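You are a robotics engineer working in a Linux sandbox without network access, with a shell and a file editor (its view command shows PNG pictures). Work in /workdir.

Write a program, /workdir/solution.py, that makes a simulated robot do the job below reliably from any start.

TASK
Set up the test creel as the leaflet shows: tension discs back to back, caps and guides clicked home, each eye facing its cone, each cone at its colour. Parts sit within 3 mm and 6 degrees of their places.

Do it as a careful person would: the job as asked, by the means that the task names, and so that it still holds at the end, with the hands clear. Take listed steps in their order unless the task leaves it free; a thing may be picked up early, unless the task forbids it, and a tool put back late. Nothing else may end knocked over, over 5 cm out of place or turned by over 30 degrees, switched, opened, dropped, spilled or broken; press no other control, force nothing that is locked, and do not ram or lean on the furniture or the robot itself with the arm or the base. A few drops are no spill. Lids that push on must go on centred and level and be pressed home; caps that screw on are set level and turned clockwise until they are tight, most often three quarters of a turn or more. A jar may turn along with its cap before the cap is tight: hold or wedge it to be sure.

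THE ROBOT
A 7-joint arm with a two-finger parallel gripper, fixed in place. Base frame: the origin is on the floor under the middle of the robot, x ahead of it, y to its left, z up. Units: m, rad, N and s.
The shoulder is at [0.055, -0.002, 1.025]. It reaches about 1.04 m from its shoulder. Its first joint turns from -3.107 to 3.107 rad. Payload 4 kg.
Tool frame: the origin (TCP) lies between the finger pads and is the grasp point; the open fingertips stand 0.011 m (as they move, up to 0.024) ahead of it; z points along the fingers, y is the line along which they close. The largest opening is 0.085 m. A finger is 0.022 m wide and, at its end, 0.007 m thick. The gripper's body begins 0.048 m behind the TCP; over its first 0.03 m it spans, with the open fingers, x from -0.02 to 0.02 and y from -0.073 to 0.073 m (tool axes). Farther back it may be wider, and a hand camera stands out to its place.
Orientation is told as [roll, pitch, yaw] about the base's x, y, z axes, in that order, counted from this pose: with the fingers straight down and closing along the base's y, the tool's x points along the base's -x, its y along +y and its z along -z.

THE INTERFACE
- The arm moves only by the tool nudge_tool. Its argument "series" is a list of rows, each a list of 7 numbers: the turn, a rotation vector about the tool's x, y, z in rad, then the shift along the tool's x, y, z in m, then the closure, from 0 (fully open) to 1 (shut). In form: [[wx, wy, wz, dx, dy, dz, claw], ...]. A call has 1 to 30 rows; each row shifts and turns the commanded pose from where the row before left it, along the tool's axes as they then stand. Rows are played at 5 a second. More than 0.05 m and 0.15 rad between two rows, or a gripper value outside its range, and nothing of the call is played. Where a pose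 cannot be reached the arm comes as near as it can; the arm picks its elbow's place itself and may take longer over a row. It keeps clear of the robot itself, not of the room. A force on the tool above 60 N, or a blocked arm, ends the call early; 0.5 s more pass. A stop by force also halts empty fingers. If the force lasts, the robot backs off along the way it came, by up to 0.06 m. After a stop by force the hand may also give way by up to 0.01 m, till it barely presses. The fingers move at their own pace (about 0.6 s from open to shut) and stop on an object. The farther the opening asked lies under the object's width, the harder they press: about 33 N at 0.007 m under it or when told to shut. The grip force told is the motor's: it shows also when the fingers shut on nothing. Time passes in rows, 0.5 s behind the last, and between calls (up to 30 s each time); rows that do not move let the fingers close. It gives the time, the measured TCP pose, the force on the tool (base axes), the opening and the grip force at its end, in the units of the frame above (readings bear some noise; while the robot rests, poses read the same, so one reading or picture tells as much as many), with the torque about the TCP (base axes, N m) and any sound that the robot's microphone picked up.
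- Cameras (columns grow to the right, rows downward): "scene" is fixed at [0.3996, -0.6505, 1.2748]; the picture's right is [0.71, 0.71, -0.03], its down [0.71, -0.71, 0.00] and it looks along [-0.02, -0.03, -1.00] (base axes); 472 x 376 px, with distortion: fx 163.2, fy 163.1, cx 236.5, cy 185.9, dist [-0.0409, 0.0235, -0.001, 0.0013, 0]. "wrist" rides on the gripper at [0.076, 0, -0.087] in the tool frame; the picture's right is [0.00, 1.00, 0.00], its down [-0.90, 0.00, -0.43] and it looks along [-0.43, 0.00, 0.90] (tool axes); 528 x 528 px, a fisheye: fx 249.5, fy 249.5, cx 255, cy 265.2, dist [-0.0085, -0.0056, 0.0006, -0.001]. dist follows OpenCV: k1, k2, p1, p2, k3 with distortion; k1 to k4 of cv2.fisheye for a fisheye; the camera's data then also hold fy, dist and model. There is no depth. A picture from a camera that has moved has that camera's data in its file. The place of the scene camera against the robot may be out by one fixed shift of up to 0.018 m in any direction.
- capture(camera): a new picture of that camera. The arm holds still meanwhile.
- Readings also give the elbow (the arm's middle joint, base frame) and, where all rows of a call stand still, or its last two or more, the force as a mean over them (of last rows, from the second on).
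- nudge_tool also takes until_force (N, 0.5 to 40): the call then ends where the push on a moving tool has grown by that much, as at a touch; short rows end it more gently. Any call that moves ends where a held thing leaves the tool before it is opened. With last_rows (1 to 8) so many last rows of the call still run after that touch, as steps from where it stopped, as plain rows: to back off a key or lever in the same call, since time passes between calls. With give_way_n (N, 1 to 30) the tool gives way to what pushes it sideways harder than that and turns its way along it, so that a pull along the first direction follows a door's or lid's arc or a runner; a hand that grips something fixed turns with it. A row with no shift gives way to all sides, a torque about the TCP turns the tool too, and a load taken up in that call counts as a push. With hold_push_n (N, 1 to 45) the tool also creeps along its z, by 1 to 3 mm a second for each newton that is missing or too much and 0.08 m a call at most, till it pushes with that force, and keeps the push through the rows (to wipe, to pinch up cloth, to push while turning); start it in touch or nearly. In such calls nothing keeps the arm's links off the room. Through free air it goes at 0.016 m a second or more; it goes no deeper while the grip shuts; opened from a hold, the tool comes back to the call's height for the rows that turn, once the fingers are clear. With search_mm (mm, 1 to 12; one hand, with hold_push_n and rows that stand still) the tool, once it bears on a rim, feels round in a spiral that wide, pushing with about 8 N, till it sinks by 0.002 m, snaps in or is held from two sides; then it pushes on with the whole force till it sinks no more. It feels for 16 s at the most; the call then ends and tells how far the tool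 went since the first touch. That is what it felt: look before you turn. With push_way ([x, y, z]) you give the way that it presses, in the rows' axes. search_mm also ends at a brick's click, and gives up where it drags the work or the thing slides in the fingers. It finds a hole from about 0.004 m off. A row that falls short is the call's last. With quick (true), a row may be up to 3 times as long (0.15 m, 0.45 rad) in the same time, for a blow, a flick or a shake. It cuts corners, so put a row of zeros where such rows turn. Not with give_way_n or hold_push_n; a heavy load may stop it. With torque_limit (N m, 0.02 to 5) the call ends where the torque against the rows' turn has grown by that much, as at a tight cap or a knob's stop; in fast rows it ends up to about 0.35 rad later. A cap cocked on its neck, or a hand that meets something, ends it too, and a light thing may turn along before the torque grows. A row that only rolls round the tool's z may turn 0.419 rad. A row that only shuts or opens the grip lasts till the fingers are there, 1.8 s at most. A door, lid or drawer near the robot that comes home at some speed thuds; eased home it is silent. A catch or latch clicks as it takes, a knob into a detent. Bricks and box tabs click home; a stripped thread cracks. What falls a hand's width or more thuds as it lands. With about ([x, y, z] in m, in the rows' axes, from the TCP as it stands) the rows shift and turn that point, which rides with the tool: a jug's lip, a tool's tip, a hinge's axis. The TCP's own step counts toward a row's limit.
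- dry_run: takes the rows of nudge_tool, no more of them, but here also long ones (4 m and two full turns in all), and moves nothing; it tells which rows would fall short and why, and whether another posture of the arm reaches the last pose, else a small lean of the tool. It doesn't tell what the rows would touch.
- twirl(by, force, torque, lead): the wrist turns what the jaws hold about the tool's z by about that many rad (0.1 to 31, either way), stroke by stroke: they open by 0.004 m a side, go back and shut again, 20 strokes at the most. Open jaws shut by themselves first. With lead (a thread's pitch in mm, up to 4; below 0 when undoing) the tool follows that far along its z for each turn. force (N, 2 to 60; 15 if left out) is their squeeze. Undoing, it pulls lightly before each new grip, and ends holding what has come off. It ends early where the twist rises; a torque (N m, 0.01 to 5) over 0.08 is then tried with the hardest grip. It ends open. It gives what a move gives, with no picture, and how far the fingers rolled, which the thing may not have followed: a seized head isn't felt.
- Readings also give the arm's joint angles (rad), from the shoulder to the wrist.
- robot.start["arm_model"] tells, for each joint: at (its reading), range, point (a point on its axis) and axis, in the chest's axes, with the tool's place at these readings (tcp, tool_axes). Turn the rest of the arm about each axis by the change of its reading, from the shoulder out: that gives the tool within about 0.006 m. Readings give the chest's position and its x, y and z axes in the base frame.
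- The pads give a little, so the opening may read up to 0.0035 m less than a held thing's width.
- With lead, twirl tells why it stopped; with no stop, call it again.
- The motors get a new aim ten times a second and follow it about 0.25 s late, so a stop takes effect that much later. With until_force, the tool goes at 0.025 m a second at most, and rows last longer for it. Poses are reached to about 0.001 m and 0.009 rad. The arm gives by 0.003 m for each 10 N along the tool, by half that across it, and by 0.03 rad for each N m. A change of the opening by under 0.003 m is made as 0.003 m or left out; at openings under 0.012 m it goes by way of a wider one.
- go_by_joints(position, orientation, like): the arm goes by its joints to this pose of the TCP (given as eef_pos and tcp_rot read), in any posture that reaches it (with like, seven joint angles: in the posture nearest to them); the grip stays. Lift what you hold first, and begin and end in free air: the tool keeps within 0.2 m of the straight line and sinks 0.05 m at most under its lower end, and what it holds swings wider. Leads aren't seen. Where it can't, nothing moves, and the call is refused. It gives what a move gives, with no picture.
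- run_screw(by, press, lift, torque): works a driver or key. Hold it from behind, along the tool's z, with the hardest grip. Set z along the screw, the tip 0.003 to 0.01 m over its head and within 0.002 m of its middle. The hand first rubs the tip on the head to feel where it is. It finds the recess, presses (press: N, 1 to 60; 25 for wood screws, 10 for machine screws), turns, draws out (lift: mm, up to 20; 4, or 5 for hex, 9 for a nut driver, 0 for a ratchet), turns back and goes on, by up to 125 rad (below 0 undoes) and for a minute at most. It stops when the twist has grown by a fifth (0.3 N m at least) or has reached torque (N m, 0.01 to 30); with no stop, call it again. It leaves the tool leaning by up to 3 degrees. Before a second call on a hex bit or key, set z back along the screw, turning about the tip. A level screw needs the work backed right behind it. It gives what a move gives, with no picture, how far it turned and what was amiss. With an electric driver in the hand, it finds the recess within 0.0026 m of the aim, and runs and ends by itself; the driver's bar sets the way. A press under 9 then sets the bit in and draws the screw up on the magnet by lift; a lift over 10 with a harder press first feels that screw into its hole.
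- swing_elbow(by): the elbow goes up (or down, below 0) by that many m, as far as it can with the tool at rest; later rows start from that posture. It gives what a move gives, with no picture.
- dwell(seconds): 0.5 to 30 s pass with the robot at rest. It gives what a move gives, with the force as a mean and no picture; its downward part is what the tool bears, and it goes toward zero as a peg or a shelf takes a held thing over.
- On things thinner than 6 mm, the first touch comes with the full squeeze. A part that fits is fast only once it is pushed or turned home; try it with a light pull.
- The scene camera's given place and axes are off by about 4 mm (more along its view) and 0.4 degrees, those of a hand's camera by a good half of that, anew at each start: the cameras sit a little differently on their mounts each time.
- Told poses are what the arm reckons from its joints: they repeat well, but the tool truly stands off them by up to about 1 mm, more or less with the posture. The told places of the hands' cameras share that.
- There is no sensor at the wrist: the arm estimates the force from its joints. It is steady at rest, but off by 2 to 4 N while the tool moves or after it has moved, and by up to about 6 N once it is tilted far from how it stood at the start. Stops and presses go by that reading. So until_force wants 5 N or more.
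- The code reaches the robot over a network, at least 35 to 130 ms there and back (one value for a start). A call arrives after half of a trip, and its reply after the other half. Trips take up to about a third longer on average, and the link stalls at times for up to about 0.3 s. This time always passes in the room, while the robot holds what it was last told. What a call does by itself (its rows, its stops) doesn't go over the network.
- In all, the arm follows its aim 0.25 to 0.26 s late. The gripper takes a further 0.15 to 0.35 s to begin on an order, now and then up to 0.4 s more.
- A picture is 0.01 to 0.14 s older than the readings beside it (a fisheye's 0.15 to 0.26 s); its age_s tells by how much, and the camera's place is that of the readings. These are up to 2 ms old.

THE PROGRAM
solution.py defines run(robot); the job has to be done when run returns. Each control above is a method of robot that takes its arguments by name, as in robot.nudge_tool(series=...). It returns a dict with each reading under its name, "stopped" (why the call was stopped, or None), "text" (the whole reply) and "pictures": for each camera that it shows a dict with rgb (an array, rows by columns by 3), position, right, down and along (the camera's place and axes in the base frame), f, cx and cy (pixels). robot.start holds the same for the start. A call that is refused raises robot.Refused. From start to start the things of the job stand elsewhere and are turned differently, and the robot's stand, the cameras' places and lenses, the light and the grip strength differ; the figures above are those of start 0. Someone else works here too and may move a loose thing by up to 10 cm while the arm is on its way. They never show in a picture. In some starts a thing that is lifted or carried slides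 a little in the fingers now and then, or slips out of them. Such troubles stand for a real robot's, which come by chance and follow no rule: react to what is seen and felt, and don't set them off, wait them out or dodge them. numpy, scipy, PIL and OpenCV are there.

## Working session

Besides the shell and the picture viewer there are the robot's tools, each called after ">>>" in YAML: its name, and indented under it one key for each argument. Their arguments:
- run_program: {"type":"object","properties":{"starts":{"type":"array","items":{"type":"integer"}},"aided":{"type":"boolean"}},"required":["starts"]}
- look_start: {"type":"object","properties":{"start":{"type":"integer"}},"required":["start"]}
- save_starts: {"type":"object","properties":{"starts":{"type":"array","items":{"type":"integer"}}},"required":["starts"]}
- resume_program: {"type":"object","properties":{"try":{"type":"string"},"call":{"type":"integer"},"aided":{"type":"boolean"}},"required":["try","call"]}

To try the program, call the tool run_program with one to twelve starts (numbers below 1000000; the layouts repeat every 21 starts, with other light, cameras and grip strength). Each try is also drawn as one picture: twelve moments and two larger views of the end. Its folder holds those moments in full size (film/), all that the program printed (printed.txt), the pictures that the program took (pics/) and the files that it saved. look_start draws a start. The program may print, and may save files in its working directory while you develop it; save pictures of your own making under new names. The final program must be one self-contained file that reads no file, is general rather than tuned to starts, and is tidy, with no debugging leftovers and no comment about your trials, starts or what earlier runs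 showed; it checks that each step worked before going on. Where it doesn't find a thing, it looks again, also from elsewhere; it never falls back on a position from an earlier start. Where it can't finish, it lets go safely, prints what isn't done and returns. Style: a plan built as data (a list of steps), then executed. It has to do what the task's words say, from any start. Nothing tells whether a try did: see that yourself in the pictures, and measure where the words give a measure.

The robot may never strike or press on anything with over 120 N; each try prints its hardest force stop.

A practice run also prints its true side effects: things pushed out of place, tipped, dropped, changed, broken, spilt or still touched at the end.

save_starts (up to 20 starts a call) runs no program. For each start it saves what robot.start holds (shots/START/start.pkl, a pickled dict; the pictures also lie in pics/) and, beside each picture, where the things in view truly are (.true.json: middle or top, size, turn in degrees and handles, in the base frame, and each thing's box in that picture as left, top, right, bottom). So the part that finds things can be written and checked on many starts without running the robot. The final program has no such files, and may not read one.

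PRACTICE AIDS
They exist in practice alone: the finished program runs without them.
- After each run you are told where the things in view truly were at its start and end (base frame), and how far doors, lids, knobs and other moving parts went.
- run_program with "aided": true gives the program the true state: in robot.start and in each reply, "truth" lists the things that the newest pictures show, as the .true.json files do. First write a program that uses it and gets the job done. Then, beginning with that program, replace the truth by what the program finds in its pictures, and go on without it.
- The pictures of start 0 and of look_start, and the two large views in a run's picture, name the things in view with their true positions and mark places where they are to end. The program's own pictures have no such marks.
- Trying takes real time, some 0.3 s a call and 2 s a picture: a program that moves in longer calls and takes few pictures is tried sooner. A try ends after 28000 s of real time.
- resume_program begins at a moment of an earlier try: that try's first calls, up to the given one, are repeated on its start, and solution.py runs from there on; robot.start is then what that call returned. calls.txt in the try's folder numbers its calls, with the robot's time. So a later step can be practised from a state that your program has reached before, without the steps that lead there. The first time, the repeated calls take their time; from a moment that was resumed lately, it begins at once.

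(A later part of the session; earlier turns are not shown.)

```bash
cd /workdir && cat src/g_*.py src/h_plan.py
```

```text
# ---------------------------------------------------------------------------------------------------- the arm

OUT_OF_REACH = "out of reach"


class Arm:
    """Moves the tool between holds and keeps the latest readings."""

    def __init__(self, robot):
        self.robot = robot
        self.reply = robot.start
        self.sounds = []
        self.claw = 0.0
        self.load = None                    # the part in the fingers, posed in the tool frame
        self.mount = np.zeros(6)
        self.gains = white_balance(robot.start["pictures"]["wrist"]["rgb"])
        self.shoulder = np.add(robot.start["chest position"], robot.start["arm_model"]["point"][1])
        self.offsets = []                   # between the told places of the tool and of its camera
        self.first_view = self._view(robot.start["pictures"]["wrist"])
        self.aim = self.pose                # the commanded pose, from which the next row counts
        self.hold = Hold.of(self.aim)

    @property
    def pose(self):
        """The tool's pose, in step with the camera's."""
        offset, told = np.mean(self.offsets[-8:], axis=0), self._told()
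        return Pose(told.p + offset[:3], turn(offset[3:]) @ told.R)

    def _told(self):
        rotation = Rotation.from_euler("xyz", self.reply["tcp_rot"]).as_matrix() @ np.diag([-1.0, 1.0, -1.0])
        return Pose(np.array(self.reply["eef_pos"]), rotation)

    @property
    def opening(self):
        return self.reply["width"]

    @property
    def asked_opening(self):
        return FULL_OPENING * (1 - self.claw)

    @property
    def force(self):
        return np.array(self.reply["ft_force"])

    @property
    def contorted(self):
        """Whether the wrist has flipped over or the elbow has swung far aside, as happens after steep tilts."""
        joints = self.reply["joint angles"]
        return joints[5] < 0 or abs(joints[4]) > 1.1

    def heading(self, point):
        return np.arctan2(point[1] - self.shoulder[1], point[0] - self.shoulder[0])

    def at(self, heading, radius, z):
        return np.r_[(self.shoulder + radius * spin(heading)[:, 0])[:2], z]

    def twist(self, hold):
        """How far the last joint is from its middle, where the camera points away from the robot."""
        return wrap(hold.yaw - self.heading(hold.p))

    def reaches(self, hold):
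        """Whether the wrist gets there, and need not bend too far, with the elbow more or less up."""
        pose = hold.pose
        wrist = pose([0, 0, -WRIST_LENGTH]) - self.shoulder
        stretch, along = np.linalg.norm(wrist), unit(wrist)
        if not 0.27 < stretch < WRIST_REACH or abs(self.twist(hold)) > WRIST_TWIST:
            return False
        cosine = (stretch ** 2 + FOREARM ** 2 - UPPER_ARM ** 2) / (2 * stretch * FOREARM)
        up, aside = unit(UP - along[2] * along), unit(np.cross(UP, along))
        swivel = np.array([[-0.6], [0.0], [0.6]])
        forearms = cosine * along - np.sqrt(1 - cosine ** 2) * (np.cos(swivel) * up + np.sin(swivel) * aside)
        return (forearms @ pose.R[:, 2]).max() > np.cos(WRIST_BEND)

    def _take(self, reply):
        self.reply = reply
        if reply.get("heard"):
            self.sounds += str(reply["heard"]).split(", ")
        return reply["stopped"] or (OUT_OF_REACH if OUT_OF_REACH in reply["text"] else None)

    def unfold(self, hold):
        """Goes to a hold in free air by the joints, into the posture with the elbow up."""
        like = [self.heading(hold.p), 0.6, 0.0, 1.2, 0.0, 1.3, self.twist(hold)]
        angles = Rotation.from_matrix(hold.pose.R @ np.diag([-1.0, 1.0, -1.0])).as_euler("xyz")
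        try:
            stopped = self._take(self.robot.go_by_joints(position=hold.p.tolist(), orientation=angles.tolist(),
                                                         like=[float(angle) for angle in like]))
        except self.robot.Refused:
            return self.move(hold)
        self.aim = self.pose if stopped else hold.pose
        self.hold = Hold.of(self.aim) if stopped else hold
        return stopped

    def unwound(self, here, goal):
        """The goal, its yaw counted on from here the way round that keeps the last joint off its limits."""
        swing = wrap(self.heading(goal.p) - self.heading(here.p)) + self.twist(goal) - self.twist(here)
        return replace(goal, yaw=here.yaw + swing)

    def path(self, start, holds, pace):
        """Holds one row apart, easing in and out of each leg."""
        path = [start]
        for goal in holds:
            here, goal = path[-1], self.unwound(path[-1], goal)
            rows = max(np.linalg.norm(goal.p - here.p) / pace, np.linalg.norm(goal.angles - here.angles) / 0.14)
            if rows > 1e-3:
                ramp = [0.3, 0.7] if pace > 0.01 and rows > 0.5 else []
                steps = np.cumsum(ramp + [1] * int(np.ceil(rows - 2 * sum(ramp))) + ramp[::-1])
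                path += [here.toward(goal, share) for share in steps / steps[-1]]
        return path[1:] or path

    def move(self, *holds, pace=0.04, rest=0, trim=True, **options):
        """Moves through the holds, `pace` metres a row, and stays `rest` rows. Returns why it stopped, or None."""
        path = self.path(self.hold, holds, pace)
        path += path[-1:] * rest
        for first in range(0, len(path), 30):
            leg, rows, before = path[first:first + 30], [], self.hold
            for hold in leg:
                step = self.aim.inverse() @ hold.pose
                rows.append(np.r_[turn_vector(step.R), step.p, self.claw].round(7).tolist())
                self.hold, self.aim = hold, hold.pose
            stopped = self._take(self.robot.nudge_tool(series=rows, **options))
            if stopped:
                self._settle_on([before] + leg)
            self._check_load(stopped)
            if stopped:
                return stopped
        if trim and not options:
            self._trim(0.5)
        return None

    def _check_load(self, stopped):
        if self.load and ("left the tool" in (stopped or "") or self.opening < NOTHING_HELD):
            self._take(self.robot.dwell(seconds=2))
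            place = self.pose(self.load.middle)
            if self.opening < NOTHING_HELD:
                self.load = None
            raise Lost("the part slipped out of the fingers", place)

    def check_grip(self):
        """Looks whether the held part has slid down in the fingers."""
        view, kind = self.look(), self.load.kind
        pose, slides = view.tool @ self.load.pose, np.arange(-2 * MM, min(kind.height, 0.03), MM)
        sideways = np.outer((-0.6, 0, 0.6), MM * view.tool.R[:, 1])
        scores = np.array([edge_scores(view, kind, pose.shifted(-slide * UP), sideways).max() for slide in slides])
        far = slides > 4.5 * MM
        note('slide', slides[scores.argmax()] * 1e3, scores[~far].max(), scores[far].max()) #dev
        keep('held', part=self.load) #dev
        if scores[far].max() > scores[~far].max() + 0.15:
            raise Lost("the part slid in the fingers", pose.p)

    def _settle_on(self, leg):
        """After a stop, the commanded pose is where the tool got to."""
        pose = self.pose
        shares = np.linspace(0, 1, 6)
        nearest = min((a.toward(b, share) for a, b in zip(leg, leg[1:]) for share in shares),
                      key=lambda hold: np.linalg.norm(hold.p - pose.p) + 0.2 * np.linalg.norm(hold.pose.R - pose.R))
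        askew = np.linalg.norm(turn_vector(nearest.pose.R.T @ pose.R)) > 0.07
        self.hold, self.aim = Hold.of(pose) if askew else replace(nearest, p=pose.p), pose

    def relax(self):
        """Takes the load off the tool by asking for the pose that it is in."""
        self.move(replace(self.hold, p=self.pose.p), pace=0.01, trim=False)

    def feel_in(self):
        """Pushes down lightly and feels round for the way in."""
        self.move(rest=3, hold_push_n=8, search_mm=5, push_way=(-UP @ self.aim.R).tolist())
        self._settle_on([self.hold] * 2)

    def _trim(self, share):
        """Books a share of the tool's miss in free air, so that the next move makes up for it."""
        shift = self.pose.p - self.aim.p
        twist = turn_vector(self.pose.R @ self.aim.R.T)
        if np.linalg.norm(shift) < 0.008 and np.linalg.norm(twist) < 0.04:
            self.aim = Pose(self.aim.p + share * shift, turn(0.5 * share * twist) @ self.aim.R)

    def set_opening(self, opening):
        """The fingers go to this opening with the next move."""
        self.claw = float(np.clip(1 - opening / FULL_OPENING, 0, 1))

    def grip(self, opening):
        self.set_opening(opening)
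        self._take(self.robot.nudge_tool(series=[[0.0] * 6 + [self.claw]]))

    def _view(self, picture):
        view, told = View(picture, self.gains, self.opening, self.mount), self._told()
        self.offsets.append(np.r_[view.tool.p - told.p, turn_vector(view.tool.R @ told.R.T)])
        return view

    def look(self, balance=False):
        picture = self.robot.capture(camera="wrist")["pictures"]["wrist"]
        if balance:
            self.gains = white_balance(picture["rgb"])
        return self._view(picture)


# ---------------------------------------------------------------------------------------------------- the plan

@dataclass(frozen=True, eq=False)
class Step:
    """One part goes down on a post or peg, or into a socket."""
    name: str
    kind: Kind
    column: float
    row: float
    entry: float                # height over the creel where the part's lower end meets its post, peg or socket
    seat: float                 # and where that end comes to rest
    inverted: bool = False
    clicks: bool = False


def make_plan(colour_columns):
    """The steps in the leaflet's order."""
    def each(name, *place, **options):
        return [Step(f"{side} {name}", place[0], column, *place[1:], **options)
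                for side, column in zip(("left", "middle", "right"), COLUMNS)]

    lower = each("lower disc", DISC, POST_ROW, POST_TOP, 0.0085, inverted=True)
    upper = each("upper disc", DISC, POST_ROW, POST_TOP, 0.0175)
    return [lower[0], upper[0], *lower[1:], *upper[1:],
            *each("weight", WEIGHT, POST_ROW, POST_TOP, 0.019),
            *each("cap", CAP, POST_ROW, POST_TOP, 0.050, clicks=True),
            *each("guide", GUIDE, SOCKET_ROW, SOCKET_TOP, 0.002, clicks=True),
            *(Step(kind.name, kind, colour_columns[colour], PEG_ROW, PEG_TOP, 0.0) for colour, kind in CONES.items())]


# ---------------------------------------------------------------------------------------------------- the bench

STOCK = {**{kind: 1 for kind in CONES.values()}, WEIGHT: 3, CAP: 3, GUIDE: 3, DISC: 6}
BENCH_HALF = (0.62, 0.42)       # how far from the creel things are looked for
CREEL_PINS = {POST_ROW: Kind("post", "grey", ((9, 0), (9, 16), (3.5, 16), (3.5, 58))),
              SOCKET_ROW: Kind("socket", "grey", ((9, 0), (9, 14))),
              PEG_ROW: Kind("peg", "grey", ((5.5, 0), (5.5, 65)))}


class Bench:
    """What is known to stand where."""

    def __init__(self, board, views):
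        self.board, self.top = board, board.shifted(-BOARD_THICKNESS * UP)
        self.loose, self.seated = [], {}
        self.trodden = []                   # places where parts have lain, and so known to be on the bench
        self.at_first = [Overhead(view, self.top) for view in views]
        self.map_clutter(self.at_first)
        self.pins = board([[x, y, 0] for x in COLUMNS for y in CREEL_PINS])
        rim = rectangle(np.zeros(3), BOARD_HALF, 3 * MM)[:, :3]
        face = Grid(Pose(0 * UP), BOARD_HALF, 7 * MM).points.reshape(-1, 3)
        pins = [pin.surface + [x, y, 0] for y, pin in CREEL_PINS.items() for x in COLUMNS]
        self.creel = board(np.vstack([rim, rim - 7 * MM * UP, face, *pins]))

    def seat(self, step):
        """The middle of the seated part's lower end, with the creel's axes."""
        return self.board @ Pose(np.array([step.column, step.row, step.seat]))

    def parts(self):
        return [*self.loose, *self.seated.values()]

    def lacks(self, kind):
        return STOCK[kind] - sum(part.kind is kind for part in self.parts())

    def off_creel(self, points):
        """How far points lie outside the creel's edge."""
        return (np.abs(self.board.local(points)[..., :2]) - BOARD_HALF).max(-1)

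    def floors(self, point):
        """The levels on which a part near this point may lie."""
        off = self.off_creel(point)
        return [self.top.p[2]] * int(off > -0.015) + [self.board.p[2]] * int(off < 0.015)

    def under(self, point):
        return Pose(np.r_[point[:2], self.top.p[2]], self.top.R)

    def open_views(self, views, point):
        """The pictures in which nothing known stands before the point; all of them, if those are too few."""
        known = cKDTree(self.obstacles(point, np.inf))
        steps = np.arange(0.018, 0.12, 0.004)[:, None]
        free = [view for view in views if view.sees(point[None])[0]
                and known.query(point + steps * unit(view.position - point))[0].min() > 0.006]
        return free if len(free) >= 2 else views

    def vacant(self, points):
        """Which points are clear of the creel's pins and of all known parts."""
        taken = [(pin, 0.011) for pin in self.pins] + [(part.middle, part.kind.radius + 4 * MM) for part in self.parts()]
        return np.all([across(points, middle) > radius for middle, radius in taken], axis=0)

    def map_clutter(self, overheads):
        """Maps whatever stands about, other than the creel and the known parts."""
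        points = standing_points(overheads, self.top)
        self.standing = points[self.off_creel(points) > 4 * MM]
        grid = Grid(self.top.shifted(RACK_SEAT * UP), BENCH_HALF, 4 * MM)
        wooden = agreement(overheads, grid, lambda top: colour_mask(top.rgb, "wood")) > 0.5
        self.rack = grid.points[ndimage.binary_opening(wooden, iterations=2)]
        self._explain(self.parts())

    def _explain(self, parts):
        for part in parts:
            self.standing = self.standing[cKDTree(part.surface).query(self.standing)[0] > 0.018]
        self.heights = Heights(self.standing, self.top)
        self.clutter = np.vstack([self.heights.columns(), self.rack])

    def admit(self, part):
        self.loose.append(part)
        self.trodden.append(part.middle)
        self._explain([part])

    def check_stock(self, overheads):
        """Strikes off the loose parts that these pictures should show, but don't."""
        for part in list(self.loose):
            views = [view for view in clear_views(overheads, part.middle, part.middle[2] + 0.08, self.heights)
                     if across(view.position, part.middle) < 0.2]
            if len(views) >= 3:
                seen = fit_part(views, part.kind, [part.pose], 3 * MM)
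                if seen.score < 0.5 * part.score:
                    note('gone', part.kind.name, part.middle * 1e3, part.score, seen.score) #dev
                    self.loose.remove(part)

    def upright(self, kind, overheads, area, half):
        """What looks like parts of this kind as they are laid out, the likeliest first."""
        found = find_upright(overheads, kind, area, half, self.heights, lambda spot: self.off_creel(spot) > 0 and self.vacant(spot))
        return sorted(found, key=by_score, reverse=True)

    def credence(self, part):
        """Nothing for a part in the place of another, and less than full for one that is sunk into what bears it."""
        floors = np.where(self.off_creel(part.surface) < -4 * MM, self.board.p[2], self.top.p[2])
        return self.vacant(part.middle) * (0.75 if (floors - part.surface[:, 2]).max() > 5 * MM else 1.0)

    def identify(self, kind, views, lead):
        """The part of this kind that close pictures show at a place or near it."""
        def fit(spot):
            fits = fit_anyhow(self.open_views(views, spot), kind, spot, self.floors(spot))
            return max((Part(kind, part.pose, part.score * self.credence(part), True) for part in fits), key=by_score)

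        part = fit(lead)
        if part.score < 0.5:
            overheads, area, half = [Overhead(view, self.top) for view in views], self.under(lead), (0.07, 0.07)
            spots = [each.middle for each in self.upright(kind, overheads, area, half)[:1]]
            spots += new_spots(self.at_first, overheads, kind, area, half, self.vacant)[:2]
            part = max([part, *map(fit, spots)], key=by_score)
            part = max(part, fit(part.middle), key=by_score)
        return part

    def bare_spots(self, radius, without):
        """Places amid where parts have lain, with nothing within the radius; the roomiest come first."""
        outline = cv2.convexHull(np.float32([*self.trodden, *self.creel])[:, :2].copy())
        taken = cKDTree(self.obstacles(self.top.p, np.inf, without)[:, :2])
        spots = [spot for spot in Grid(self.top, BENCH_HALF, 0.04).points.reshape(-1, 3)
                 if cv2.pointPolygonTest(outline, tuple(spot[:2]), True) > 0.01 and taken.query(spot[:2])[0] > radius]
        return sorted(spots, key=lambda spot: 0.5 * abs(self.board.local(spot)[1]) - taken.query(spot[:2])[0])

    def obstacles(self, near, within, without=None):
        points = np.vstack([self.clutter, self.creel, *(part.surface for part in self.parts() if part is not without)])
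        return points[across(points, near) < within]

    def skyline(self, level):
        """The points that matter to a hand that stays above this level, and the margin to keep from each."""
        groups = [(self.heights.tops(), 0.022), (self.creel, 0.007), *((part.surface, 0.007) for part in self.seated.values()),
                  *((part.surface, 0.008 + part.kind.height / 10) for part in self.loose)]
        table = np.vstack([np.c_[points, np.full(len(points), margin)] for points, margin in groups])
        table = table[table[:, 2] + table[:, 3] > level]
        return table[:, :3], table[:, 3]


# ---------------------------------------------------------------------------------------------------- grasps

PLAYS = (0.012, 0.008, 0.005)   # the open fingers are this much wider than the part, as room allows

# For each kind: how high over its lower end the fingertips come when it stands, the point of its axis that they
# take when it lies, and its width there.
GRIPS = {DISC: [(0.0015, 0.0045, 0.034)], WEIGHT: [(0.004, 0.0085, 0.022)], CAP: [(0.002, 0.008, 0.018)],
         GUIDE: [(0.022, 0.031, 0.022)],
         **{kind: [(0.068, 0.072, 0.0355), (0.0935, 0.105, 0.021)] for kind in CONES.values()}}


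@dataclass(frozen=True, eq=False)
class Grasp:
    """The point `anchor` up a part's axis lies at `pad` in the tool frame. With the part upright, the hand has `tilt`."""
    anchor: float
    pad: tuple
    width: float
    tilt: float

    def hold(self, frame, yaw):
        """The hold on a part whose lower end and axis are the frame's origin and z."""
        lean = np.arctan2(frame.R[:, 2] @ spin(yaw)[:, 0], frame.R[2, 2])
        hold = Hold(frame(self.anchor * UP), yaw, wrap(self.tilt - lean))
        return replace(hold, p=hold.pose(np.negative(self.pad)))


def grasp_options(kind, frame, floor, yaws):
    """Ways to take a part across its axis: a penalty, the grasp, and those yaws of the hand that fit it."""
    axis = frame.R[:, 2]
    lean, way = np.arccos(np.clip(axis[2], -1, 1)), np.arctan2(axis[1], axis[0])
    if kind is GUIDE:
        yaws = frame.yaw + np.array([-0.5, 0.5]) * np.pi
    yaws = [yaw for yaw in yaws if abs(axis @ spin(yaw)[:, 1]) < 0.12] or [way]
    for rank, (bite, anchor, width) in enumerate(GRIPS[kind]):
        if kind.plate and abs(axis[2]) <= 0.98:
            width = 2 * MM * np.abs(spin(way)[:, 1] @ frame.R[:, :2]) @ kind.plate[2:]
        for tilt in sorted(np.arange(-0.8, 1.1, 0.08), key=abs):
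            sin, cos, tip = np.sin(tilt), np.cos(tilt), tip_ahead(width)
            if abs(axis[2]) > 0.98:
                edge = bite + FINGER_HALF_WIDTH * (1 - abs(sin)) * abs(sin)
                yield 2 * rank, Grasp(edge if axis[2] > 0 else kind.height - edge, (-FINGER_HALF_WIDTH * sin, 0, tip),
                                      width, tilt if axis[2] > 0 else wrap(tilt + np.pi)), yaws
            else:
                corner = 0.5 * FINGER_HALF_WIDTH * sin
                room = (frame(anchor * UP)[2] - floor - MM - (FINGER_HALF_WIDTH - abs(corner)) * abs(sin)) / cos
                for depth, side in product({min(room, 0.012), min(room, 0.005)} if room > 0 else (), (1, -1)):
                    grasp = Grasp(anchor, (-corner, 0, tip - depth), width, wrap(tilt + side * lean))
                    yield 2 * rank + 150 * (0.012 - depth), grasp, [way + (side < 0) * np.pi]
```

```bash
cd /workdir && cat src/h_route.py src/i_*.py
```

```text
# ---------------------------------------------------------------------------------------------------- routes

class Router:
    """Finds a short way that stays near a level, and takes the hand and its load round or over what is in the way."""

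    def __init__(self, arm, bench, level):
        self.arm, self.level = arm, level
        change = 0.0 if arm.load else arm.asked_opening - arm.opening          # the fingers may move on the way
        self.openings = arm.opening + np.linspace(0, change, 1 + int(abs(change) / 0.045 + 0.93))
        self.points, self.margins = bench.skyline(level)
        self.legs = {}

    def least_heights(self, hold):
        """How low the TCP may be in this hold for the level's sake, and for the sake of what stands about."""
        near = across(self.points, hold.p) < 0.15 + 0.35 * abs(np.sin(hold.tilt))
        points, margins = self.points[near], self.margins[near]
        low = min(hold.lows(min(self.openings)))
        lift = max(hold.lift_over(opening, points, margins) for opening in self.openings)
        if self.arm.load:
            surface, middle = hold.pose(self.arm.load.surface), hold.pose(self.arm.load.middle)
            under = across(points, middle) < across(surface, middle).max() + margins
            lift = (points[under, 2] + margins[under] - surface[:, 2].min()).max(initial=lift)
            low = surface[:, 2].min(initial=low)
        return hold.p[2] + self.level - low, hold.p[2] + lift

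    def leg(self, a, b):
        """The cost of going level from one hold to another, and both ends at the height that this needs."""
        if (a, b) not in self.legs:
            usual, safe = np.max([self.least_heights(hold) for hold in (a, *self.arm.path(a, [b], 0.015))], axis=0)
            usual = max(usual, min(a.p[2], b.p[2]))
            ends = [hold.at_height(max(usual, safe)) for hold in (a, b)]
            cost = (across(a.p, b.p) + 0.03) * (1 + max(0.0, safe - usual) / 0.02)
            self.legs[a, b] = cost + 10 * sum(not self.arm.reaches(end) for end in ends), ends
        return self.legs[a, b]

    def route(self, start, goal):
        load, goal = self.arm.load, self.arm.unwound(start, goal)
        aside, low = unit(np.cross(UP, goal.p - start.p)), min(start.p[2], goal.p[2])
        detours = [start.toward(goal, share).shifted(offset * aside).at_height(low)
                   for share in (0.1, 0.4, 0.7) for offset in (0, 0.07, -0.07, 0.16, -0.16)]
        approaches = [goal.shifted((load.kind.radius + 0.026) * spin(goal.yaw + way)[:, 0]).at_height(low)
                      for way in np.radians(np.arange(0, 360, 45)) if load]
        routes = [[start, *filter(None, vias), goal] for vias in product([None, *detours], [None, *approaches])]
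        least, best = np.inf, None
        for route in routes:
            pairs = list(zip(route, route[1:]))
            if sum(self.legs.get((a, b), [across(a.p, b.p) + 0.03])[0] for a, b in pairs) < least:
                costs, legs = zip(*(self.leg(a, b) for a, b in pairs))
                if sum(costs) < least:
                    least, best = sum(costs), [end for ends in legs for end in ends]
        return [*best, goal]


# ---------------------------------------------------------------------------------------------------- choosing holds

CLEAR_HEIGHT = 0.135            # over the bench: clear of a cone on its peg
TOLERABLE = 12                  # awkwardness


class Choice(NamedTuple):
    """How to move a part: from the hold `pick` to the hold `end`, which is on its seat if `direct`."""
    cost: float
    part: Part = None
    width: float = None
    direct: bool = True
    pick: Hold = None
    end: Hold = None
    early: float = 0.0          # the fingers let go this far above the end

    @property
    def outcome(self):
        """The part as it comes to lie when it is set down; one that leant on something sinks flat."""
        part = replace(self.part, pose=self.end.pose @ self.pick.pose.inverse() @ self.part.pose)
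        x, y, z = part.pose.R[:, 2]
        lean = np.pi * (z < 0) if part.kind is DISC or abs(z) > 0.95 else np.pi / 2 + 0.1
        base = np.r_[part.middle[:2], part.surface[:, 2].min()]
        return replace(part, pose=resting(part.kind, spin(np.arctan2(x, -y)) @ turn([lean, 0, 0]), base))


NO_CHOICE = Choice(np.inf)


def choose(arm, bench, step):
    """The part to take for a step, and how. Those on the creel come first; an awkward one may be moved aside."""
    parts = [part for part in bench.loose if part.kind is step.kind]
    for group in ([part for part in parts if bench.off_creel(part.middle) < 0], parts):
        handlings = [Handling(arm, bench, step, part) for part in group]
        choice = min([NO_CHOICE, *(each.onward(each.part) for each in handlings)], key=first)
        if choice.cost > TOLERABLE:
            for each in handlings:
                choice = min(choice, each.move_aside(choice.cost), key=first)
        if choice.cost < np.inf:
            return choice
    raise Lost(f"no {step.kind.name} can be taken")


class Handling:
    """The ways to handle one part in a step."""

    def __init__(self, arm, bench, step, part):
        self.arm, self.bench, self.step, self.part = arm, bench, step, part

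    def around(self, point):
        return self.bench.obstacles(point, 0.35, without=self.part)

    @cached_property
    def spots(self):
        return self.bench.bare_spots(self.part.kind.radius + 0.02, self.part)[:16]

    def frames(self, part):
        """The part's poses with z the way that is to be up."""
        both = [part.pose, flipped(part.kind, part.pose)]
        return both if part.kind is WEIGHT else [both[self.step.inverted]]

    def yaws(self, point):
        return self.arm.heading(point) + np.radians(np.arange(-150, 151, 10))

    def awkwardness(self, hold, width, points):
        """What speaks against working in this hold; infinite if it is out of reach or the hand would hit something."""
        arm = self.arm
        clear_of_bench = hold.lows(width)[1] - self.bench.top.p[2]
        if clear_of_bench < 0.005 or not (arm.reaches(hold) and arm.reaches(hold.shifted(CLEAR_HEIGHT * UP))):
            return np.inf
        fingers, body = np.min([hold.gaps(opening, points) for opening in (width, width + min(PLAYS))], axis=0)
        if fingers < 0.001 or body < 0.004:
            return np.inf
        return (3 * abs(hold.tilt) + 6 * abs(hold.roll) + 0.3 * abs(arm.twist(hold)) + 0.1 * arm.twist(hold) ** 4
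                + 5 * (1 - min(fingers / 0.011, 1)) ** 2 + 5 * (1 - min(body / 0.027, clear_of_bench / 0.015, 1)) ** 2)

    def easiest(self, holds, width, points):
        """The least awkward of these holds, after its awkwardness."""
        return min(((self.awkwardness(hold, width, points), hold) for hold in holds), key=first)

    def cheapest(self, part, suits, ending):
        """The cheapest choice among the grasps that suit; `ending(grasp)` gives the cost of the rest, and the rest."""
        best, points = NO_CHOICE, self.around(part.middle)
        for frame in self.frames(part):
            for penalty, grasp, yaws in grasp_options(part.kind, frame, part.surface[:, 2].min(), self.yaws(frame.p)):
                if suits(grasp) and penalty + 3 * abs(grasp.hold(frame, yaws[0]).tilt) < best.cost:
                    cost, pick = self.easiest([grasp.hold(frame, yaw) for yaw in yaws], grasp.width, points)
                    if penalty + cost < best.cost:
                        more, direct, *end = ending(grasp)
                        choice = Choice(penalty + cost + more, part, grasp.width, direct, pick, *end)
                        best = min(best, choice, key=first)
        return best

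    def onward(self, part):
        upside_down = all(frame.R[2, 2] < -0.7 for frame in self.frames(part))
        return self.tip_over(part) if upside_down else self.to_seat(part)

    def to_seat(self, part):
        """A fallen guide may go into its socket facing any way; it is then taken again from above."""
        step, seat = self.step, self.bench.seat(self.step)
        turns = [(0, self.yaws(seat.p))]
        if step.kind is GUIDE:
            turns = [(0, seat.yaw + np.array([-0.5, 0.5]) * np.pi)] + [(3, self.yaws(seat.p))] * (not part.level)
        points = self.around(seat.p)
        own = across(points, seat.p) < DISC.radius + MM

        def ending(grasp):
            stack = points[own & (across(points, seat.p) > grasp.width / 2 - MM), 2].max(initial=0)
            early = max(0.0, stack + MM - grasp.hold(seat, 0).lows(grasp.width)[0])
            for rise in np.arange(early, step.entry - step.seat - 0.005, 0.012):
                options = []
                for penalty, yaws in turns:
                    holds = [grasp.hold(seat.shifted(rise * UP), yaw) for yaw in yaws]
                    cost, hold = self.easiest(holds, grasp.width, points[~own])
                    options.append((penalty + cost + 50 * rise, True, hold.shifted(-rise * UP), rise))
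                if min(map(first, options)) < np.inf:
                    return min(options, key=first)
            return np.inf, True

        return self.cheapest(part, lambda grasp: -0.85 < grasp.tilt < 1.4, ending)

    def tip_over(self, part):
        """Lays a part that is upside down on its side; a disc is leant so far that it falls right over."""
        surroundings = [(spot, self.around(spot)) for spot in self.spots]

        def ending(grasp):
            lean, options = np.copysign(1.1 if part.kind is DISC else np.pi / 2, grasp.tilt), [(np.inf, False)]
            for rank, (spot, points) in enumerate(surroundings):
                holds = [grasp.hold(resting(part.kind, spin(yaw) @ turn([0, lean, 0]), spot), yaw)
                         for yaw in self.yaws(spot)[::3]]
                rise = max(0.0, spot[2] + 0.008 - holds[0].lows(grasp.width)[1])
                cost, hold = self.easiest([hold.shifted(rise * UP) for hold in holds], grasp.width, points)
                options.append((TOLERABLE + cost + 0.1 * rank + 300 * rise, False, hold.shifted(-rise * UP), rise))
            return min(options, key=first)

        return self.cheapest(part, lambda grasp: abs(grasp.tilt) < 2.6, ending)

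    def any_grasp(self):
        """The easiest hold on the part, whichever way it lies: its cost, the part's width and the hold."""
        part, points, best = self.part, self.around(self.part.middle), (np.inf, None, None)
        surface, axis = part.surface, part.pose.R[:, 2]
        yaws = np.arctan2(axis[1], axis[0]) + np.radians(np.arange(0, 360, 15))
        offsets = np.outer((0.006, 0.3 * part.kind.height), (1, -1)).ravel()
        for roll, tilt, along, yaw in product((0, 0.3, -0.3, 0.55, -0.55), (0, 0.3, -0.3, 0.6, 0.85), (0, *offsets), yaws):
            hold = Hold(part.middle + along * spin(yaw)[:, 0], yaw, tilt, roll)
            x, y, z = hold.pose.local(surface).T
            if not x.min() < 0 < x.max():
                continue
            y, z = (each[np.abs(x) < FINGER_HALF_WIDTH] for each in (y, z))
            width = np.ptp(y)
            contact = max(z[y > y.max() - 0.3 * MM].min(), z[y < y.min() + 0.3 * MM].min())
            slant = 2 * abs(hold.pose.R[:, 1] @ axis) * np.linalg.norm(np.cross(hold.pose.R[:, 1], axis))
            for bite in (0.014, 0.009, 0.006, 0.0035) if width < FULL_OPENING - max(PLAYS) else ():
                pick = replace(hold, p=hold.pose([0, y.min() + width / 2, contact + bite - tip_ahead(width)]))
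                penalty = 8 * slant + 10 * np.sqrt(abs(along)) + 0.015 / bite
                if penalty + 3 * abs(tilt) + 6 * abs(roll) < best[0] and pick.lows(width)[0] > self.bench.top.p[2] + MM:
                    best = min(best, (penalty + self.awkwardness(pick, width, points), width, pick), key=first)
        return best

    def parking(self, choice):
        """A hold that sets the part down, as it was taken, where there is room; a guide goes back to its hole."""
        part, pick = self.part, choice.pick
        for spot in self.spots if not (part.kind is GUIDE and part.level) else ():
            hold = self.carried(pick, spot, self.arm.heading(spot) - self.arm.heading(pick.p))
            if self.awkwardness(hold, choice.width, self.around(spot)) < TOLERABLE:
                return hold
        return None

    def carried(self, pick, spot, by):
        """The hold in which the part rests on the spot, turned by this angle."""
        base = np.r_[self.part.middle[:2], self.part.surface[:, 2].min()]
        return replace(pick, p=spot + spin(by) @ (pick.p - base), yaw=pick.yaw + by)

    def move_aside(self, bound):
        """Takes the part to where there is room, and turns it so that the hand can lean over its top."""
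        part, (cost, width, pick) = self.part, self.any_grasp()
        if cost + 8 >= bound:
            return NO_CHOICE
        axis, ends = self.frames(part)[0].R[:, 2], []
        for rank, spot in enumerate(self.spots):
            points = self.around(spot)
            taken = cKDTree(points[:, :2])
            for yaw in self.arm.heading(spot) + np.array([1.3, -1.3, 2, -2]):
                end = self.carried(pick, spot, yaw - np.arctan2(axis[1], axis[0]))
                choice = Choice(cost, part, width, False, pick, end)
                if taken.query(choice.outcome.surface[:, :2])[0].min() > 0.012:
                    ahead = min(self.awkwardness(Hold(spot + 0.03 * UP, yaw, -0.72), width, points), 20)
                    more = self.awkwardness(end, width, points) + 0.1 * rank
                    ends.append((ahead + more, choice._replace(cost=cost + more)))
        for _, choice in sorted(ends, key=first)[:8]:
            total = 2 + choice.cost + self.onward(choice.outcome).cost
            if total < np.inf:
                return choice._replace(cost=total)
        return NO_CHOICE
```

```bash
cd /workdir && cat src/j_*.py
```

```text
# ---------------------------------------------------------------------------------------------------- looking

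SURE_SCORE = 0.39               # a likeness from afar that needs no closer look
LEAST_SCORE = 0.3
SEATED_SCORE = 0.25


def straighten(arm, bench):
    """Brings the arm back into its usual posture, high above everything."""
    level = max(bench.top.p[2] + 0.3, bench.heights.image.max() + 0.1)
    arm.move(arm.hold.at_height(level), pace=0.03)
    heading = arm.heading(arm.hold.p)
    if arm.hold.p[2] < level - 0.08:
        arm.move(Hold(arm.hold.p, heading).at_height(level), pace=0.02)
    arm.unfold(Hold(arm.at(heading, 0.45, level), heading))


def travel(arm, bench, goal, height=CLEAR_HEIGHT):
    """Goes to a hold by a free way, at least this high over the bench. A load is first eased off its place."""
    for again in (False, True):
        if again or (arm.contorted and not arm.load):
            note('STRAIGHTEN', again, np.array(arm.reply['joint angles'])) #dev
            straighten(arm, bench)
        start = arm.hold.shifted(0.02 * UP) if arm.load else arm.hold
        route = Router(arm, bench, bench.top.p[2] + height).route(start, goal)
        stopped = None
        if arm.load:
            stopped = arm.move(start, pace=0.008)
            arm.check_grip()
        stopped = stopped or arm.move(*route, pace=0.03 if arm.load else 0.04, rest=2)
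        if stopped != OUT_OF_REACH:
            break
    if stopped:
        raise Trouble(stopped)


class Scout:
    """Takes the hand camera about, and keeps the knowledge of the bench up to date."""

    def __init__(self, arm):
        self.arm, self.bench = arm, None

    def look_from(self, hold, balance=False):
        self.arm.move(hold, rest=2)
        return self.arm.look(balance)

    def find_creel(self):
        """Returns the creel's pose and the pictures of it on which the hand camera was calibrated."""
        arm, level = self.arm, USUAL_BENCH_HEIGHT + BOARD_THICKNESS
        scene = arm.robot.start["pictures"]["scene"]
        leads = [pose.p for pose in board_candidates([View(scene, white_balance(scene["rgb"])), arm.first_view], level)]
        ahead = arm.heading(arm.hold.p)
        leads += [arm.at(ahead + swing, 0.55, level) for swing in (0, 0.6, -0.6, 1.2, -1.2)]
        for lead in leads:
            heading = arm.heading(lead)
            eye = arm.at(heading, np.clip(across(lead, arm.shoulder) - 0.03, 0.4, 0.68), level + 0.33)
            arm.unfold(Hold(eye, heading).with_camera_at(eye))
            views = [self.look_from(arm.hold, balance=True)]
            boards = (recognise_board(views[0], guess) for guess in board_candidates(views, level))
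            board = next(filter(None, boards), None)
            if board:
                for row, twist, tilt in ((0.06, 0, 0.5), (0.02, -2, 0), (0.02, 2, 0)):
                    views.append(self.look_from(Hold(board([0, row, 0.13]), arm.heading(board.p) + twist, tilt)))
                    board, arm.mount, support = calibrate(views, board, arm.mount, (9, 5, 2.5, 1.5))
                if support > 0.6:
                    return board, views
                arm.mount = np.zeros(6)
        raise Trouble("the creel is nowhere to be seen")

    def sweep(self, board):
        """Pictures along two arcs over the bench: a low one for the parts, a high one for what stands behind."""
        arm, views = self.arm, []
        heading, distance = arm.heading(board.p), across(board.p, arm.shoulder)
        arm.set_opening(FULL_OPENING)
        for swings, radius, height, twist, tilt in (
                (np.linspace(0.75, -0.8, 13), min(distance - 0.04, 0.58), 0.29, np.pi / 2, 0.0),
                (np.linspace(-0.75, 0.75, 13), distance + 0.04, 0.40, 0.0, 0.45)):
            for index, way in enumerate(heading + swings):
                eye = arm.at(way, radius + 0.018 * (-1) ** index, board.p[2] + height)
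                views.append(self.look_from(Hold(eye, way + twist, tilt).with_camera_at(eye)))
        return views

    def survey(self):
        """Finds the creel and all parts. Returns the column of each colour."""
        board, close_views = self.find_creel()
        views = self.sweep(board)
        near = [view for view in views if np.linalg.norm(view.position - board.p) < 0.38]
        board, self.arm.mount, _ = calibrate(close_views + near, board, self.arm.mount, (3, 2, 1.5))
        for view in views:
            view.remount(self.arm.mount)
        self.bench = bench = Bench(board, views)
        doubtful = []
        for kind in STOCK:
            for part in bench.upright(kind, bench.at_first, bench.top, BENCH_HALF):
                if part.score < SURE_SCORE:
                    doubtful.append(part)
                elif bench.lacks(kind) and bench.vacant(part.middle):
                    bench.admit(part)
        note('board', board.p * 1e3, np.degrees(board.yaw), self.arm.mount * 1e3, _, len(bench.loose)) #dev
        keep('survey', board=board, mount=self.arm.mount, loose=self.bench.loose, clutter=self.bench.clutter) #dev
        for kind in STOCK:
            self.follow(kind, [part.middle for part in doubtful if part.kind is kind][:bench.lacks(kind) + 2])
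        return label_columns(close_views, board)

    def made_free(self, hold, height):
        """The hold, lifted clear of everything and drawn toward the robot as far as it takes to reach it."""
        router = Router(self.arm, self.bench, self.bench.top.p[2] + height)
        for inward in np.arange(0, 0.3, 0.02):
            free = hold.shifted(-inward * spin(self.arm.heading(hold.p))[:, 0])
            free = free.at_height(max(free.p[2], *router.least_heights(free)))
            if self.arm.reaches(free) and free.p[2] < hold.p[2] + 0.1:
                break
        return free

    def look_at(self, point, distance, height):
        """Pictures of a point from above and from four sides, with the hand at least this high over the bench."""
        arm, bench, views = self.arm, self.bench, []
        arm.move(arm.hold.shifted(max(0.0, bench.top.p[2] + CLEAR_HEIGHT - min(arm.hold.lows(arm.opening))) * UP))
        arm.set_opening(FULL_OPENING)
        heading, radius = arm.heading(point), max(across(point, arm.shoulder), 0.4)
        for aside, out in ((0.45, 0), (0, -0.3), (0, 0.05), (0, 0.4), (-0.45, 0)):
            eye = arm.at(heading + aside * distance / radius, radius + out * distance, bench.top.p[2] + distance)
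            hold = Hold(eye, heading, np.clip(3 * (across(eye, arm.shoulder) - 0.72), 0, 0.6)).with_camera_at(eye)
            travel(arm, bench, self.made_free(hold, height), height if views else CLEAR_HEIGHT)
            views.append(arm.look())
        return views

    def look_closely(self, kind, point):
        views = self.look_at(point, 0.17, min(kind.height + 0.05, CLEAR_HEIGHT))
        keep('close', kind=kind.name, point=point, loose=self.bench.loose, seated=list(self.bench.seated.values())) #dev
        return views

    def follow(self, kind, leads):
        """Looks closely at these places while a part of this kind is lacking."""
        for lead in leads:
            if self.bench.lacks(kind) and self.bench.vacant(lead):
                part = self.bench.identify(kind, self.look_closely(kind, lead), lead)
                note('inspect', kind.name, lead * 1e3, part.middle * 1e3, int(np.degrees(np.arccos(part.pose.R[2, 2].clip(-1, 1)))), part.score) #dev
                keep('found', part=part) #dev
                if part.score > LEAST_SCORE:
                    self.bench.admit(part)

    def take_stock(self, overheads, area, half):
        bench = self.bench
        bench.check_stock(overheads)
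        for kind in filter(bench.lacks, STOCK):
            self.follow(kind, new_spots(bench.at_first, overheads, kind, area, half, bench.vacant)[:bench.lacks(kind) + 2])
            if bench.lacks(kind):
                self.follow(kind, [part.middle for part in bench.upright(kind, overheads, area, half) if part.score > 0.2][:3])

    def search_near(self, point):
        bench = self.bench
        overheads = [Overhead(view, bench.top) for view in self.look_at(point, 0.25, CLEAR_HEIGHT)]
        keep('around', point=point, loose=bench.loose, seated=list(bench.seated.values())) #dev
        self.take_stock(overheads, bench.under(point), (0.22, 0.22))

    def search_everywhere(self):
        bench = self.bench
        travel(self.arm, bench, Hold(bench.board.p + 0.2 * UP, self.arm.heading(bench.board.p)))
        overheads = [Overhead(view, bench.top) for view in self.sweep(bench.board)]
        keep('swept', loose=bench.loose, seated=list(bench.seated.values())) #dev
        bench.map_clutter(overheads)
        self.take_stock(overheads, bench.top, BENCH_HALF)

    def on_seat(self, step, views):
        """The part that fits best on the step's seat."""
        seat = self.bench.seat(step)
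        turns = np.radians(np.arange(-75, 91, 15)) if step.kind is GUIDE and len(views) > 1 else [0]
        poses = [nudged(flipped(step.kind, seat) if step.inverted else seat, [0, 0, 0, yaw]) for yaw in turns]
        return fit_part(views, step.kind, poses, 2 * MM)


# ---------------------------------------------------------------------------------------------------- the work

CARRY_HEIGHT = 0.028            # a part that slips from this low over the bench does not bounce away
TOUCH = 7                       # N
GIVE = 0.7 * MM                 # of the arm, for each newton
ATTEMPTS = 9


class Fitter:
    """Carries out the steps."""

    def __init__(self, scout):
        self.scout, self.arm, self.bench = scout, scout.arm, scout.bench
        self.unsighted = []                 # places where a part did not show from just above

    def settle(self, hold):
        """Works the tool onto a hold in free air more closely than one move does."""
        for _ in range(3):
            self.arm.move(hold, pace=0.01, rest=1)
            if across(self.arm.pose.p, hold.p) < 0.45 * MM:
                break

    def lower(self, hold, pace=0.005, force=TOUCH):
        """Goes down to a hold, or till the hand meets something. Returns how far it stays above."""
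        self.arm.move(hold, pace=pace, until_force=force)
        return self.arm.pose.p[2] - hold.p[2]

    def opening_for(self, hold, width, without=None):
        """How far the fingers can open round a part in this hold."""
        points = self.bench.obstacles(hold.p, 0.2, without)
        return width + next((play for play in PLAYS if min(hold.gaps(width + play, points)) > 0.9 * MM), min(PLAYS))

    def sight(self, part):
        """How far off its known place the part shows from just above it."""
        view, kind = self.arm.look(), part.kind
        if kind is DISC and not part.inspected:
            seen = fit_disc([view], part.middle - DISC.height / 2 * UP, 4 * MM)
        else:
            seen = fit_part([view], kind, [part.pose], 5 * MM)
        note('seen', part.middle * 1e3, part.score, (seen.middle - part.middle) * 1e3, seen.score, getattr(seen, 'info', '')) #dev
        keep('seen', part=seen) #dev
        alike = seen.score > (0.45 if kind is DISC else 0.6) * part.score and seen.pose.R[:, 2] @ part.pose.R[:, 2] > 0
        if alike and across(seen.middle, part.middle) < (3 if kind is GUIDE else 6) * MM:
            return seen.middle - part.middle
        if part.inspected and any(across(part.middle, place) < 3 * MM for place in self.unsighted):
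            return np.zeros(3)              # found there again from all sides, so it is only hidden from here
        self.unsighted.append(part.middle)
        raise Lost(f"the {kind.name} no longer lies as it did", part.middle)

    def pick(self, choice):
        """Looks at the part from close by, and takes it."""
        arm, part, width = self.arm, choice.part, choice.width
        note('choice', choice.direct, choice.cost, 'tilt', choice.pick.tilt, choice.end.tilt, 'twist', arm.twist(choice.pick), arm.twist(choice.end), 'w', width * 1e3, 'early', choice.early * 1e3) #dev
        hover = part.surface[:, 2].max() - choice.pick.lows(width)[0] + 0.012
        arm.set_opening(self.opening_for(choice.pick, width, part))
        travel(arm, self.bench, choice.pick.drawn_back(hover))
        self.bench.loose.remove(part)
        shift = self.sight(part)
        pose, hold = part.pose.shifted(shift), choice.pick.shifted(shift)
        self.settle(hold.drawn_back(hover))
        if self.lower(hold) > 0.003 and self.lower(hold, 0.002) > 0.003:
            raise Lost("the fingers met something on their way down", part.middle)
        arm.grip(0.0)
        note('grip', arm.opening * 1e3, arm.reply['finger_force'], hold.pose.local(arm.pose.p) * 1e3) #dev
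        if abs(arm.opening - width + 0.001) > 0.004:
            arm.grip(max(width, arm.opening) + min(PLAYS))
            raise Lost("the fingers did not close on the part", part.middle)
        arm.load = Part(part.kind, (arm.pose.inverse() @ pose).shifted(arm.pose.local(hold.p) * [0, -1, 0]))
        if part.kind is GUIDE and across(self.bench.pins, part.middle).min() < 0.005:
            arm.move(hold.shifted(0.045 * UP), pace=0.005)
        return hold

    def carry(self, hold):
        travel(self.arm, self.bench, hold, CARRY_HEIGHT)

    def let_go(self, rise):
        """Opens the fingers and lifts them off."""
        arm = self.arm
        arm.load = None
        arm.grip(max(self.opening_for(arm.hold, arm.opening), arm.opening + PLAYS[1]))
        arm.move(arm.hold.drawn_back(rise), pace=0.015, rest=2)

    def set_down(self, hold):
        """Puts the held part down, and looks how it has come to lie."""
        kind, place = self.arm.load.kind, hold.pose(self.arm.load.middle)
        self.carry(hold.shifted(0.02 * UP))
        self.lower(hold, 0.003, 5)
        self.arm.relax()
        self.let_go(0.04)
        self.scout.follow(kind, [place])
        if self.bench.lacks(kind):
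            raise Lost("the part did not stay where it was put", place)

    def empty_hand(self):
        """Lowers a part that is still held till it rests on something, and lets go."""
        if self.arm.load:
            self.lower(self.arm.hold.at_height(self.bench.top.p[2]), 0.003)
            self.arm.relax()
            self.let_go(0.05)

    def press(self, forces, reach):
        """Presses down till something clicks, harder each time. Returns whether it did."""
        arm, start = self.arm, self.arm.hold
        for force in forces:
            if "snap" in arm.sounds or arm.pose.p[2] < start.p[2] - reach:
                break
            self.lower(start.shifted(-(reach + GIVE * force) * UP), 0.002, min(force, 40))
            if force > 40 and "snap" not in arm.sounds:
                self.lower(start.shifted(-(reach + GIVE * force) * UP), 0.001, force - 40)
            note('press', force, (arm.pose.p - start.p) * 1e3, arm.force, arm.sounds, bool(arm.reply['stopped'])) #dev
            arm.relax()
        return "snap" in arm.sounds

    def faces_right(self, step, pose):
        return step.kind is not GUIDE or abs(wrap(pose.yaw - self.bench.board.yaw, np.pi)) < 0.07

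    def mount(self, step, choice):
        """Carries the held part to its place, threads it and lets go. Returns whether it clicked."""
        arm, seat = self.arm, self.bench.seat(step)
        middle = seat(step.kind.height / 2 * UP)
        home = choice.end.shifted(middle - choice.end.pose(arm.load.middle))
        entry = step.entry - step.seat
        self.carry(home.shifted((entry + 0.008) * UP))
        self.settle(home.shifted((entry + 0.005) * UP))
        arm.sounds.clear()
        miss = self.lower(home.shifted(max(entry - 0.014, choice.early) * UP), 0.002)
        note('thread', across(arm.pose.p, home.p) * 1e3, miss * 1e3, arm.force) #dev
        if miss > 0.003:
            arm.feel_in()
            note('SEARCH', (arm.pose.p - home.p) * 1e3) #dev
            home = arm.hold.at_height(home.p[2])
        miss = self.lower(home.shifted(choice.early * UP))
        note('down', miss * 1e3, arm.force) #dev
        if miss + choice.early > entry - 0.003:
            raise Trouble("the part does not go on")
        due = step.clicks and self.faces_right(step, home.pose @ arm.load.pose)
        clicked = due and self.press([25 if abs(home.tilt) < 0.5 else 12], 0.003)
        top = max(self.bench.board.p[2] + step.entry, middle[2] + step.kind.height / 2)
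        self.let_go(top + 0.012 - arm.hold.lows(choice.width)[0])
        return clicked

    def press_home(self, step):
        """Presses a part that sits on its seat with the shut fingertips."""
        arm, seat = self.arm, self.bench.seat(step)
        tips = Hold(seat((step.kind.height + tip_ahead(0)) * UP), seat.yaw - np.pi / 2)
        arm.set_opening(0.0)
        travel(arm, self.bench, tips.shifted(0.014 * UP), CARRY_HEIGHT)
        arm.sounds.clear()
        self.lower(tips.shifted(0.001 * UP), 0.002)
        clicked = self.press([25, 40, 52], 0.004)
        proud = arm.pose.p[2] - tips.p[2]
        arm.move(tips.shifted(0.018 * UP), pace=0.01)
        arm.grip(0.04)
        if not clicked and abs(proud) > 0.003:
            raise Lost("the part does not click home", seat.p)

    def confirm(self, step, views, clicked=False):
        """Books the step's part as seated if the pictures show it so, after pressing it home if need be."""
        seat, seen = self.bench.seat(step), self.scout.on_seat(step, views)
        note('seated', seat.local(seen.pose.p) * 1e3, np.degrees(wrap(seen.pose.yaw - seat.yaw)), seen.score, len(views), 't', self.arm.reply['time_s']) #dev
        keep('seated', part=seen) #dev
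        if seen.score < (0.12 if step.kind is DISC and len(views) == 1 else SEATED_SCORE):
            return False
        if not self.faces_right(step, seen.pose):
            if len(views) == 1:
                return False
            self.bench.admit(replace(seen, inspected=True))
            raise Trouble("the eye does not face its cone yet")
        self.bench.seated[step] = seen
        if step.clicks and not clicked:
            try:
                self.press_home(step)
            finally:
                del self.bench.seated[step]
            return self.confirm(step, [self.arm.look()], clicked=True)
        return True

    def attempt(self, step):
        """Takes a part to its seat, or one move nearer to that."""
        choice, seat = choose(self.arm, self.bench, step), self.bench.seat(step)
        origin = self.pick(choice)
        if not choice.direct:
            return self.set_down(choice.end.shifted(choice.early * UP))
        try:
            clicked = self.mount(step, choice)
        except Trouble as trouble:
            if self.arm.load and not isinstance(trouble, Lost):
                self.set_down(Handling(self.arm, self.bench, step, choice.part).parking(choice) or origin)
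            raise
        if not (choice.part.level and self.confirm(step, [self.arm.look()], clicked)):
            if not self.confirm(step, self.scout.look_closely(step.kind, seat.p), clicked):
                raise Lost("the part is not to be seen on its seat", seat.p)

    def recover(self, step, place):
        """Looks for a lost part: on its seat, round the place where it was last, then all over the bench."""
        seat = self.bench.seat(step)
        if place is not None:
            if across(place, seat.p) < 0.03 and self.confirm(step, self.scout.look_closely(step.kind, seat.p)):
                return
            self.scout.search_near(place)
        if place is None or self.bench.lacks(step.kind):
            self.scout.search_everywhere()

    def carry_out(self, step):
        note('==', step.name) #dev
        trouble = None
        for _ in range(ATTEMPTS):
            try:
                self.empty_hand()
                if isinstance(trouble, Lost):
                    self.recover(step, trouble.place)
                if step not in self.bench.seated:
                    self.attempt(step)
                if step in self.bench.seated:
                    return
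                trouble = None
            except Trouble as latest:
                trouble = latest
                print(f"{step.name}: {trouble}")
                note('TROUBLE', trouble) #dev
        raise Trouble(f"the {step.name} could not be fitted")

    def review(self):
        """Strikes off the caps, guides and cones that no longer show on their seats."""
        scout = self.scout
        views = scout.look_at(self.bench.board.p, 0.27, CLEAR_HEIGHT)
        for step in [step for step in self.bench.seated if step.kind not in (DISC, WEIGHT)]:
            note('review', step.name, scout.on_seat(step, views).score) #dev
            if scout.on_seat(step, views).score < SEATED_SCORE:
                closer = scout.look_closely(step.kind, self.bench.seat(step).p)
                if scout.on_seat(step, closer).score < SEATED_SCORE:
                    del self.bench.seated[step]

    def undone(self, plan):
        return [step for step in plan if step not in self.bench.seated]

    def execute(self, plan):
        for _ in range(2):
            for step in self.undone(plan):
                self.carry_out(step)
            self.review()
            if not self.undone(plan):
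                return

    def withdraw(self):
        """Ends with the hand empty, open and well above everything."""
        with suppress(Trouble):
            self.empty_hand()
        self.arm.move(self.arm.hold.at_height(self.bench.top.p[2] + 0.3))
        self.arm.grip(FULL_OPENING)


def run(robot):
    scout = Scout(Arm(robot))
    try:
        plan = make_plan(scout.survey())
    except (Trouble, robot.Refused) as trouble:
        print(f"Nothing is done: {trouble}.")
        return
    fitter = Fitter(scout)
    try:
        fitter.execute(plan)
    except (Trouble, robot.Refused) as trouble:
        print(f"Stopping: {trouble}.")
    fitter.withdraw()
    undone = ", ".join(step.name for step in fitter.undone(plan))
    print(f"Not done: {undone}." if undone else "The creel is set up.")
```

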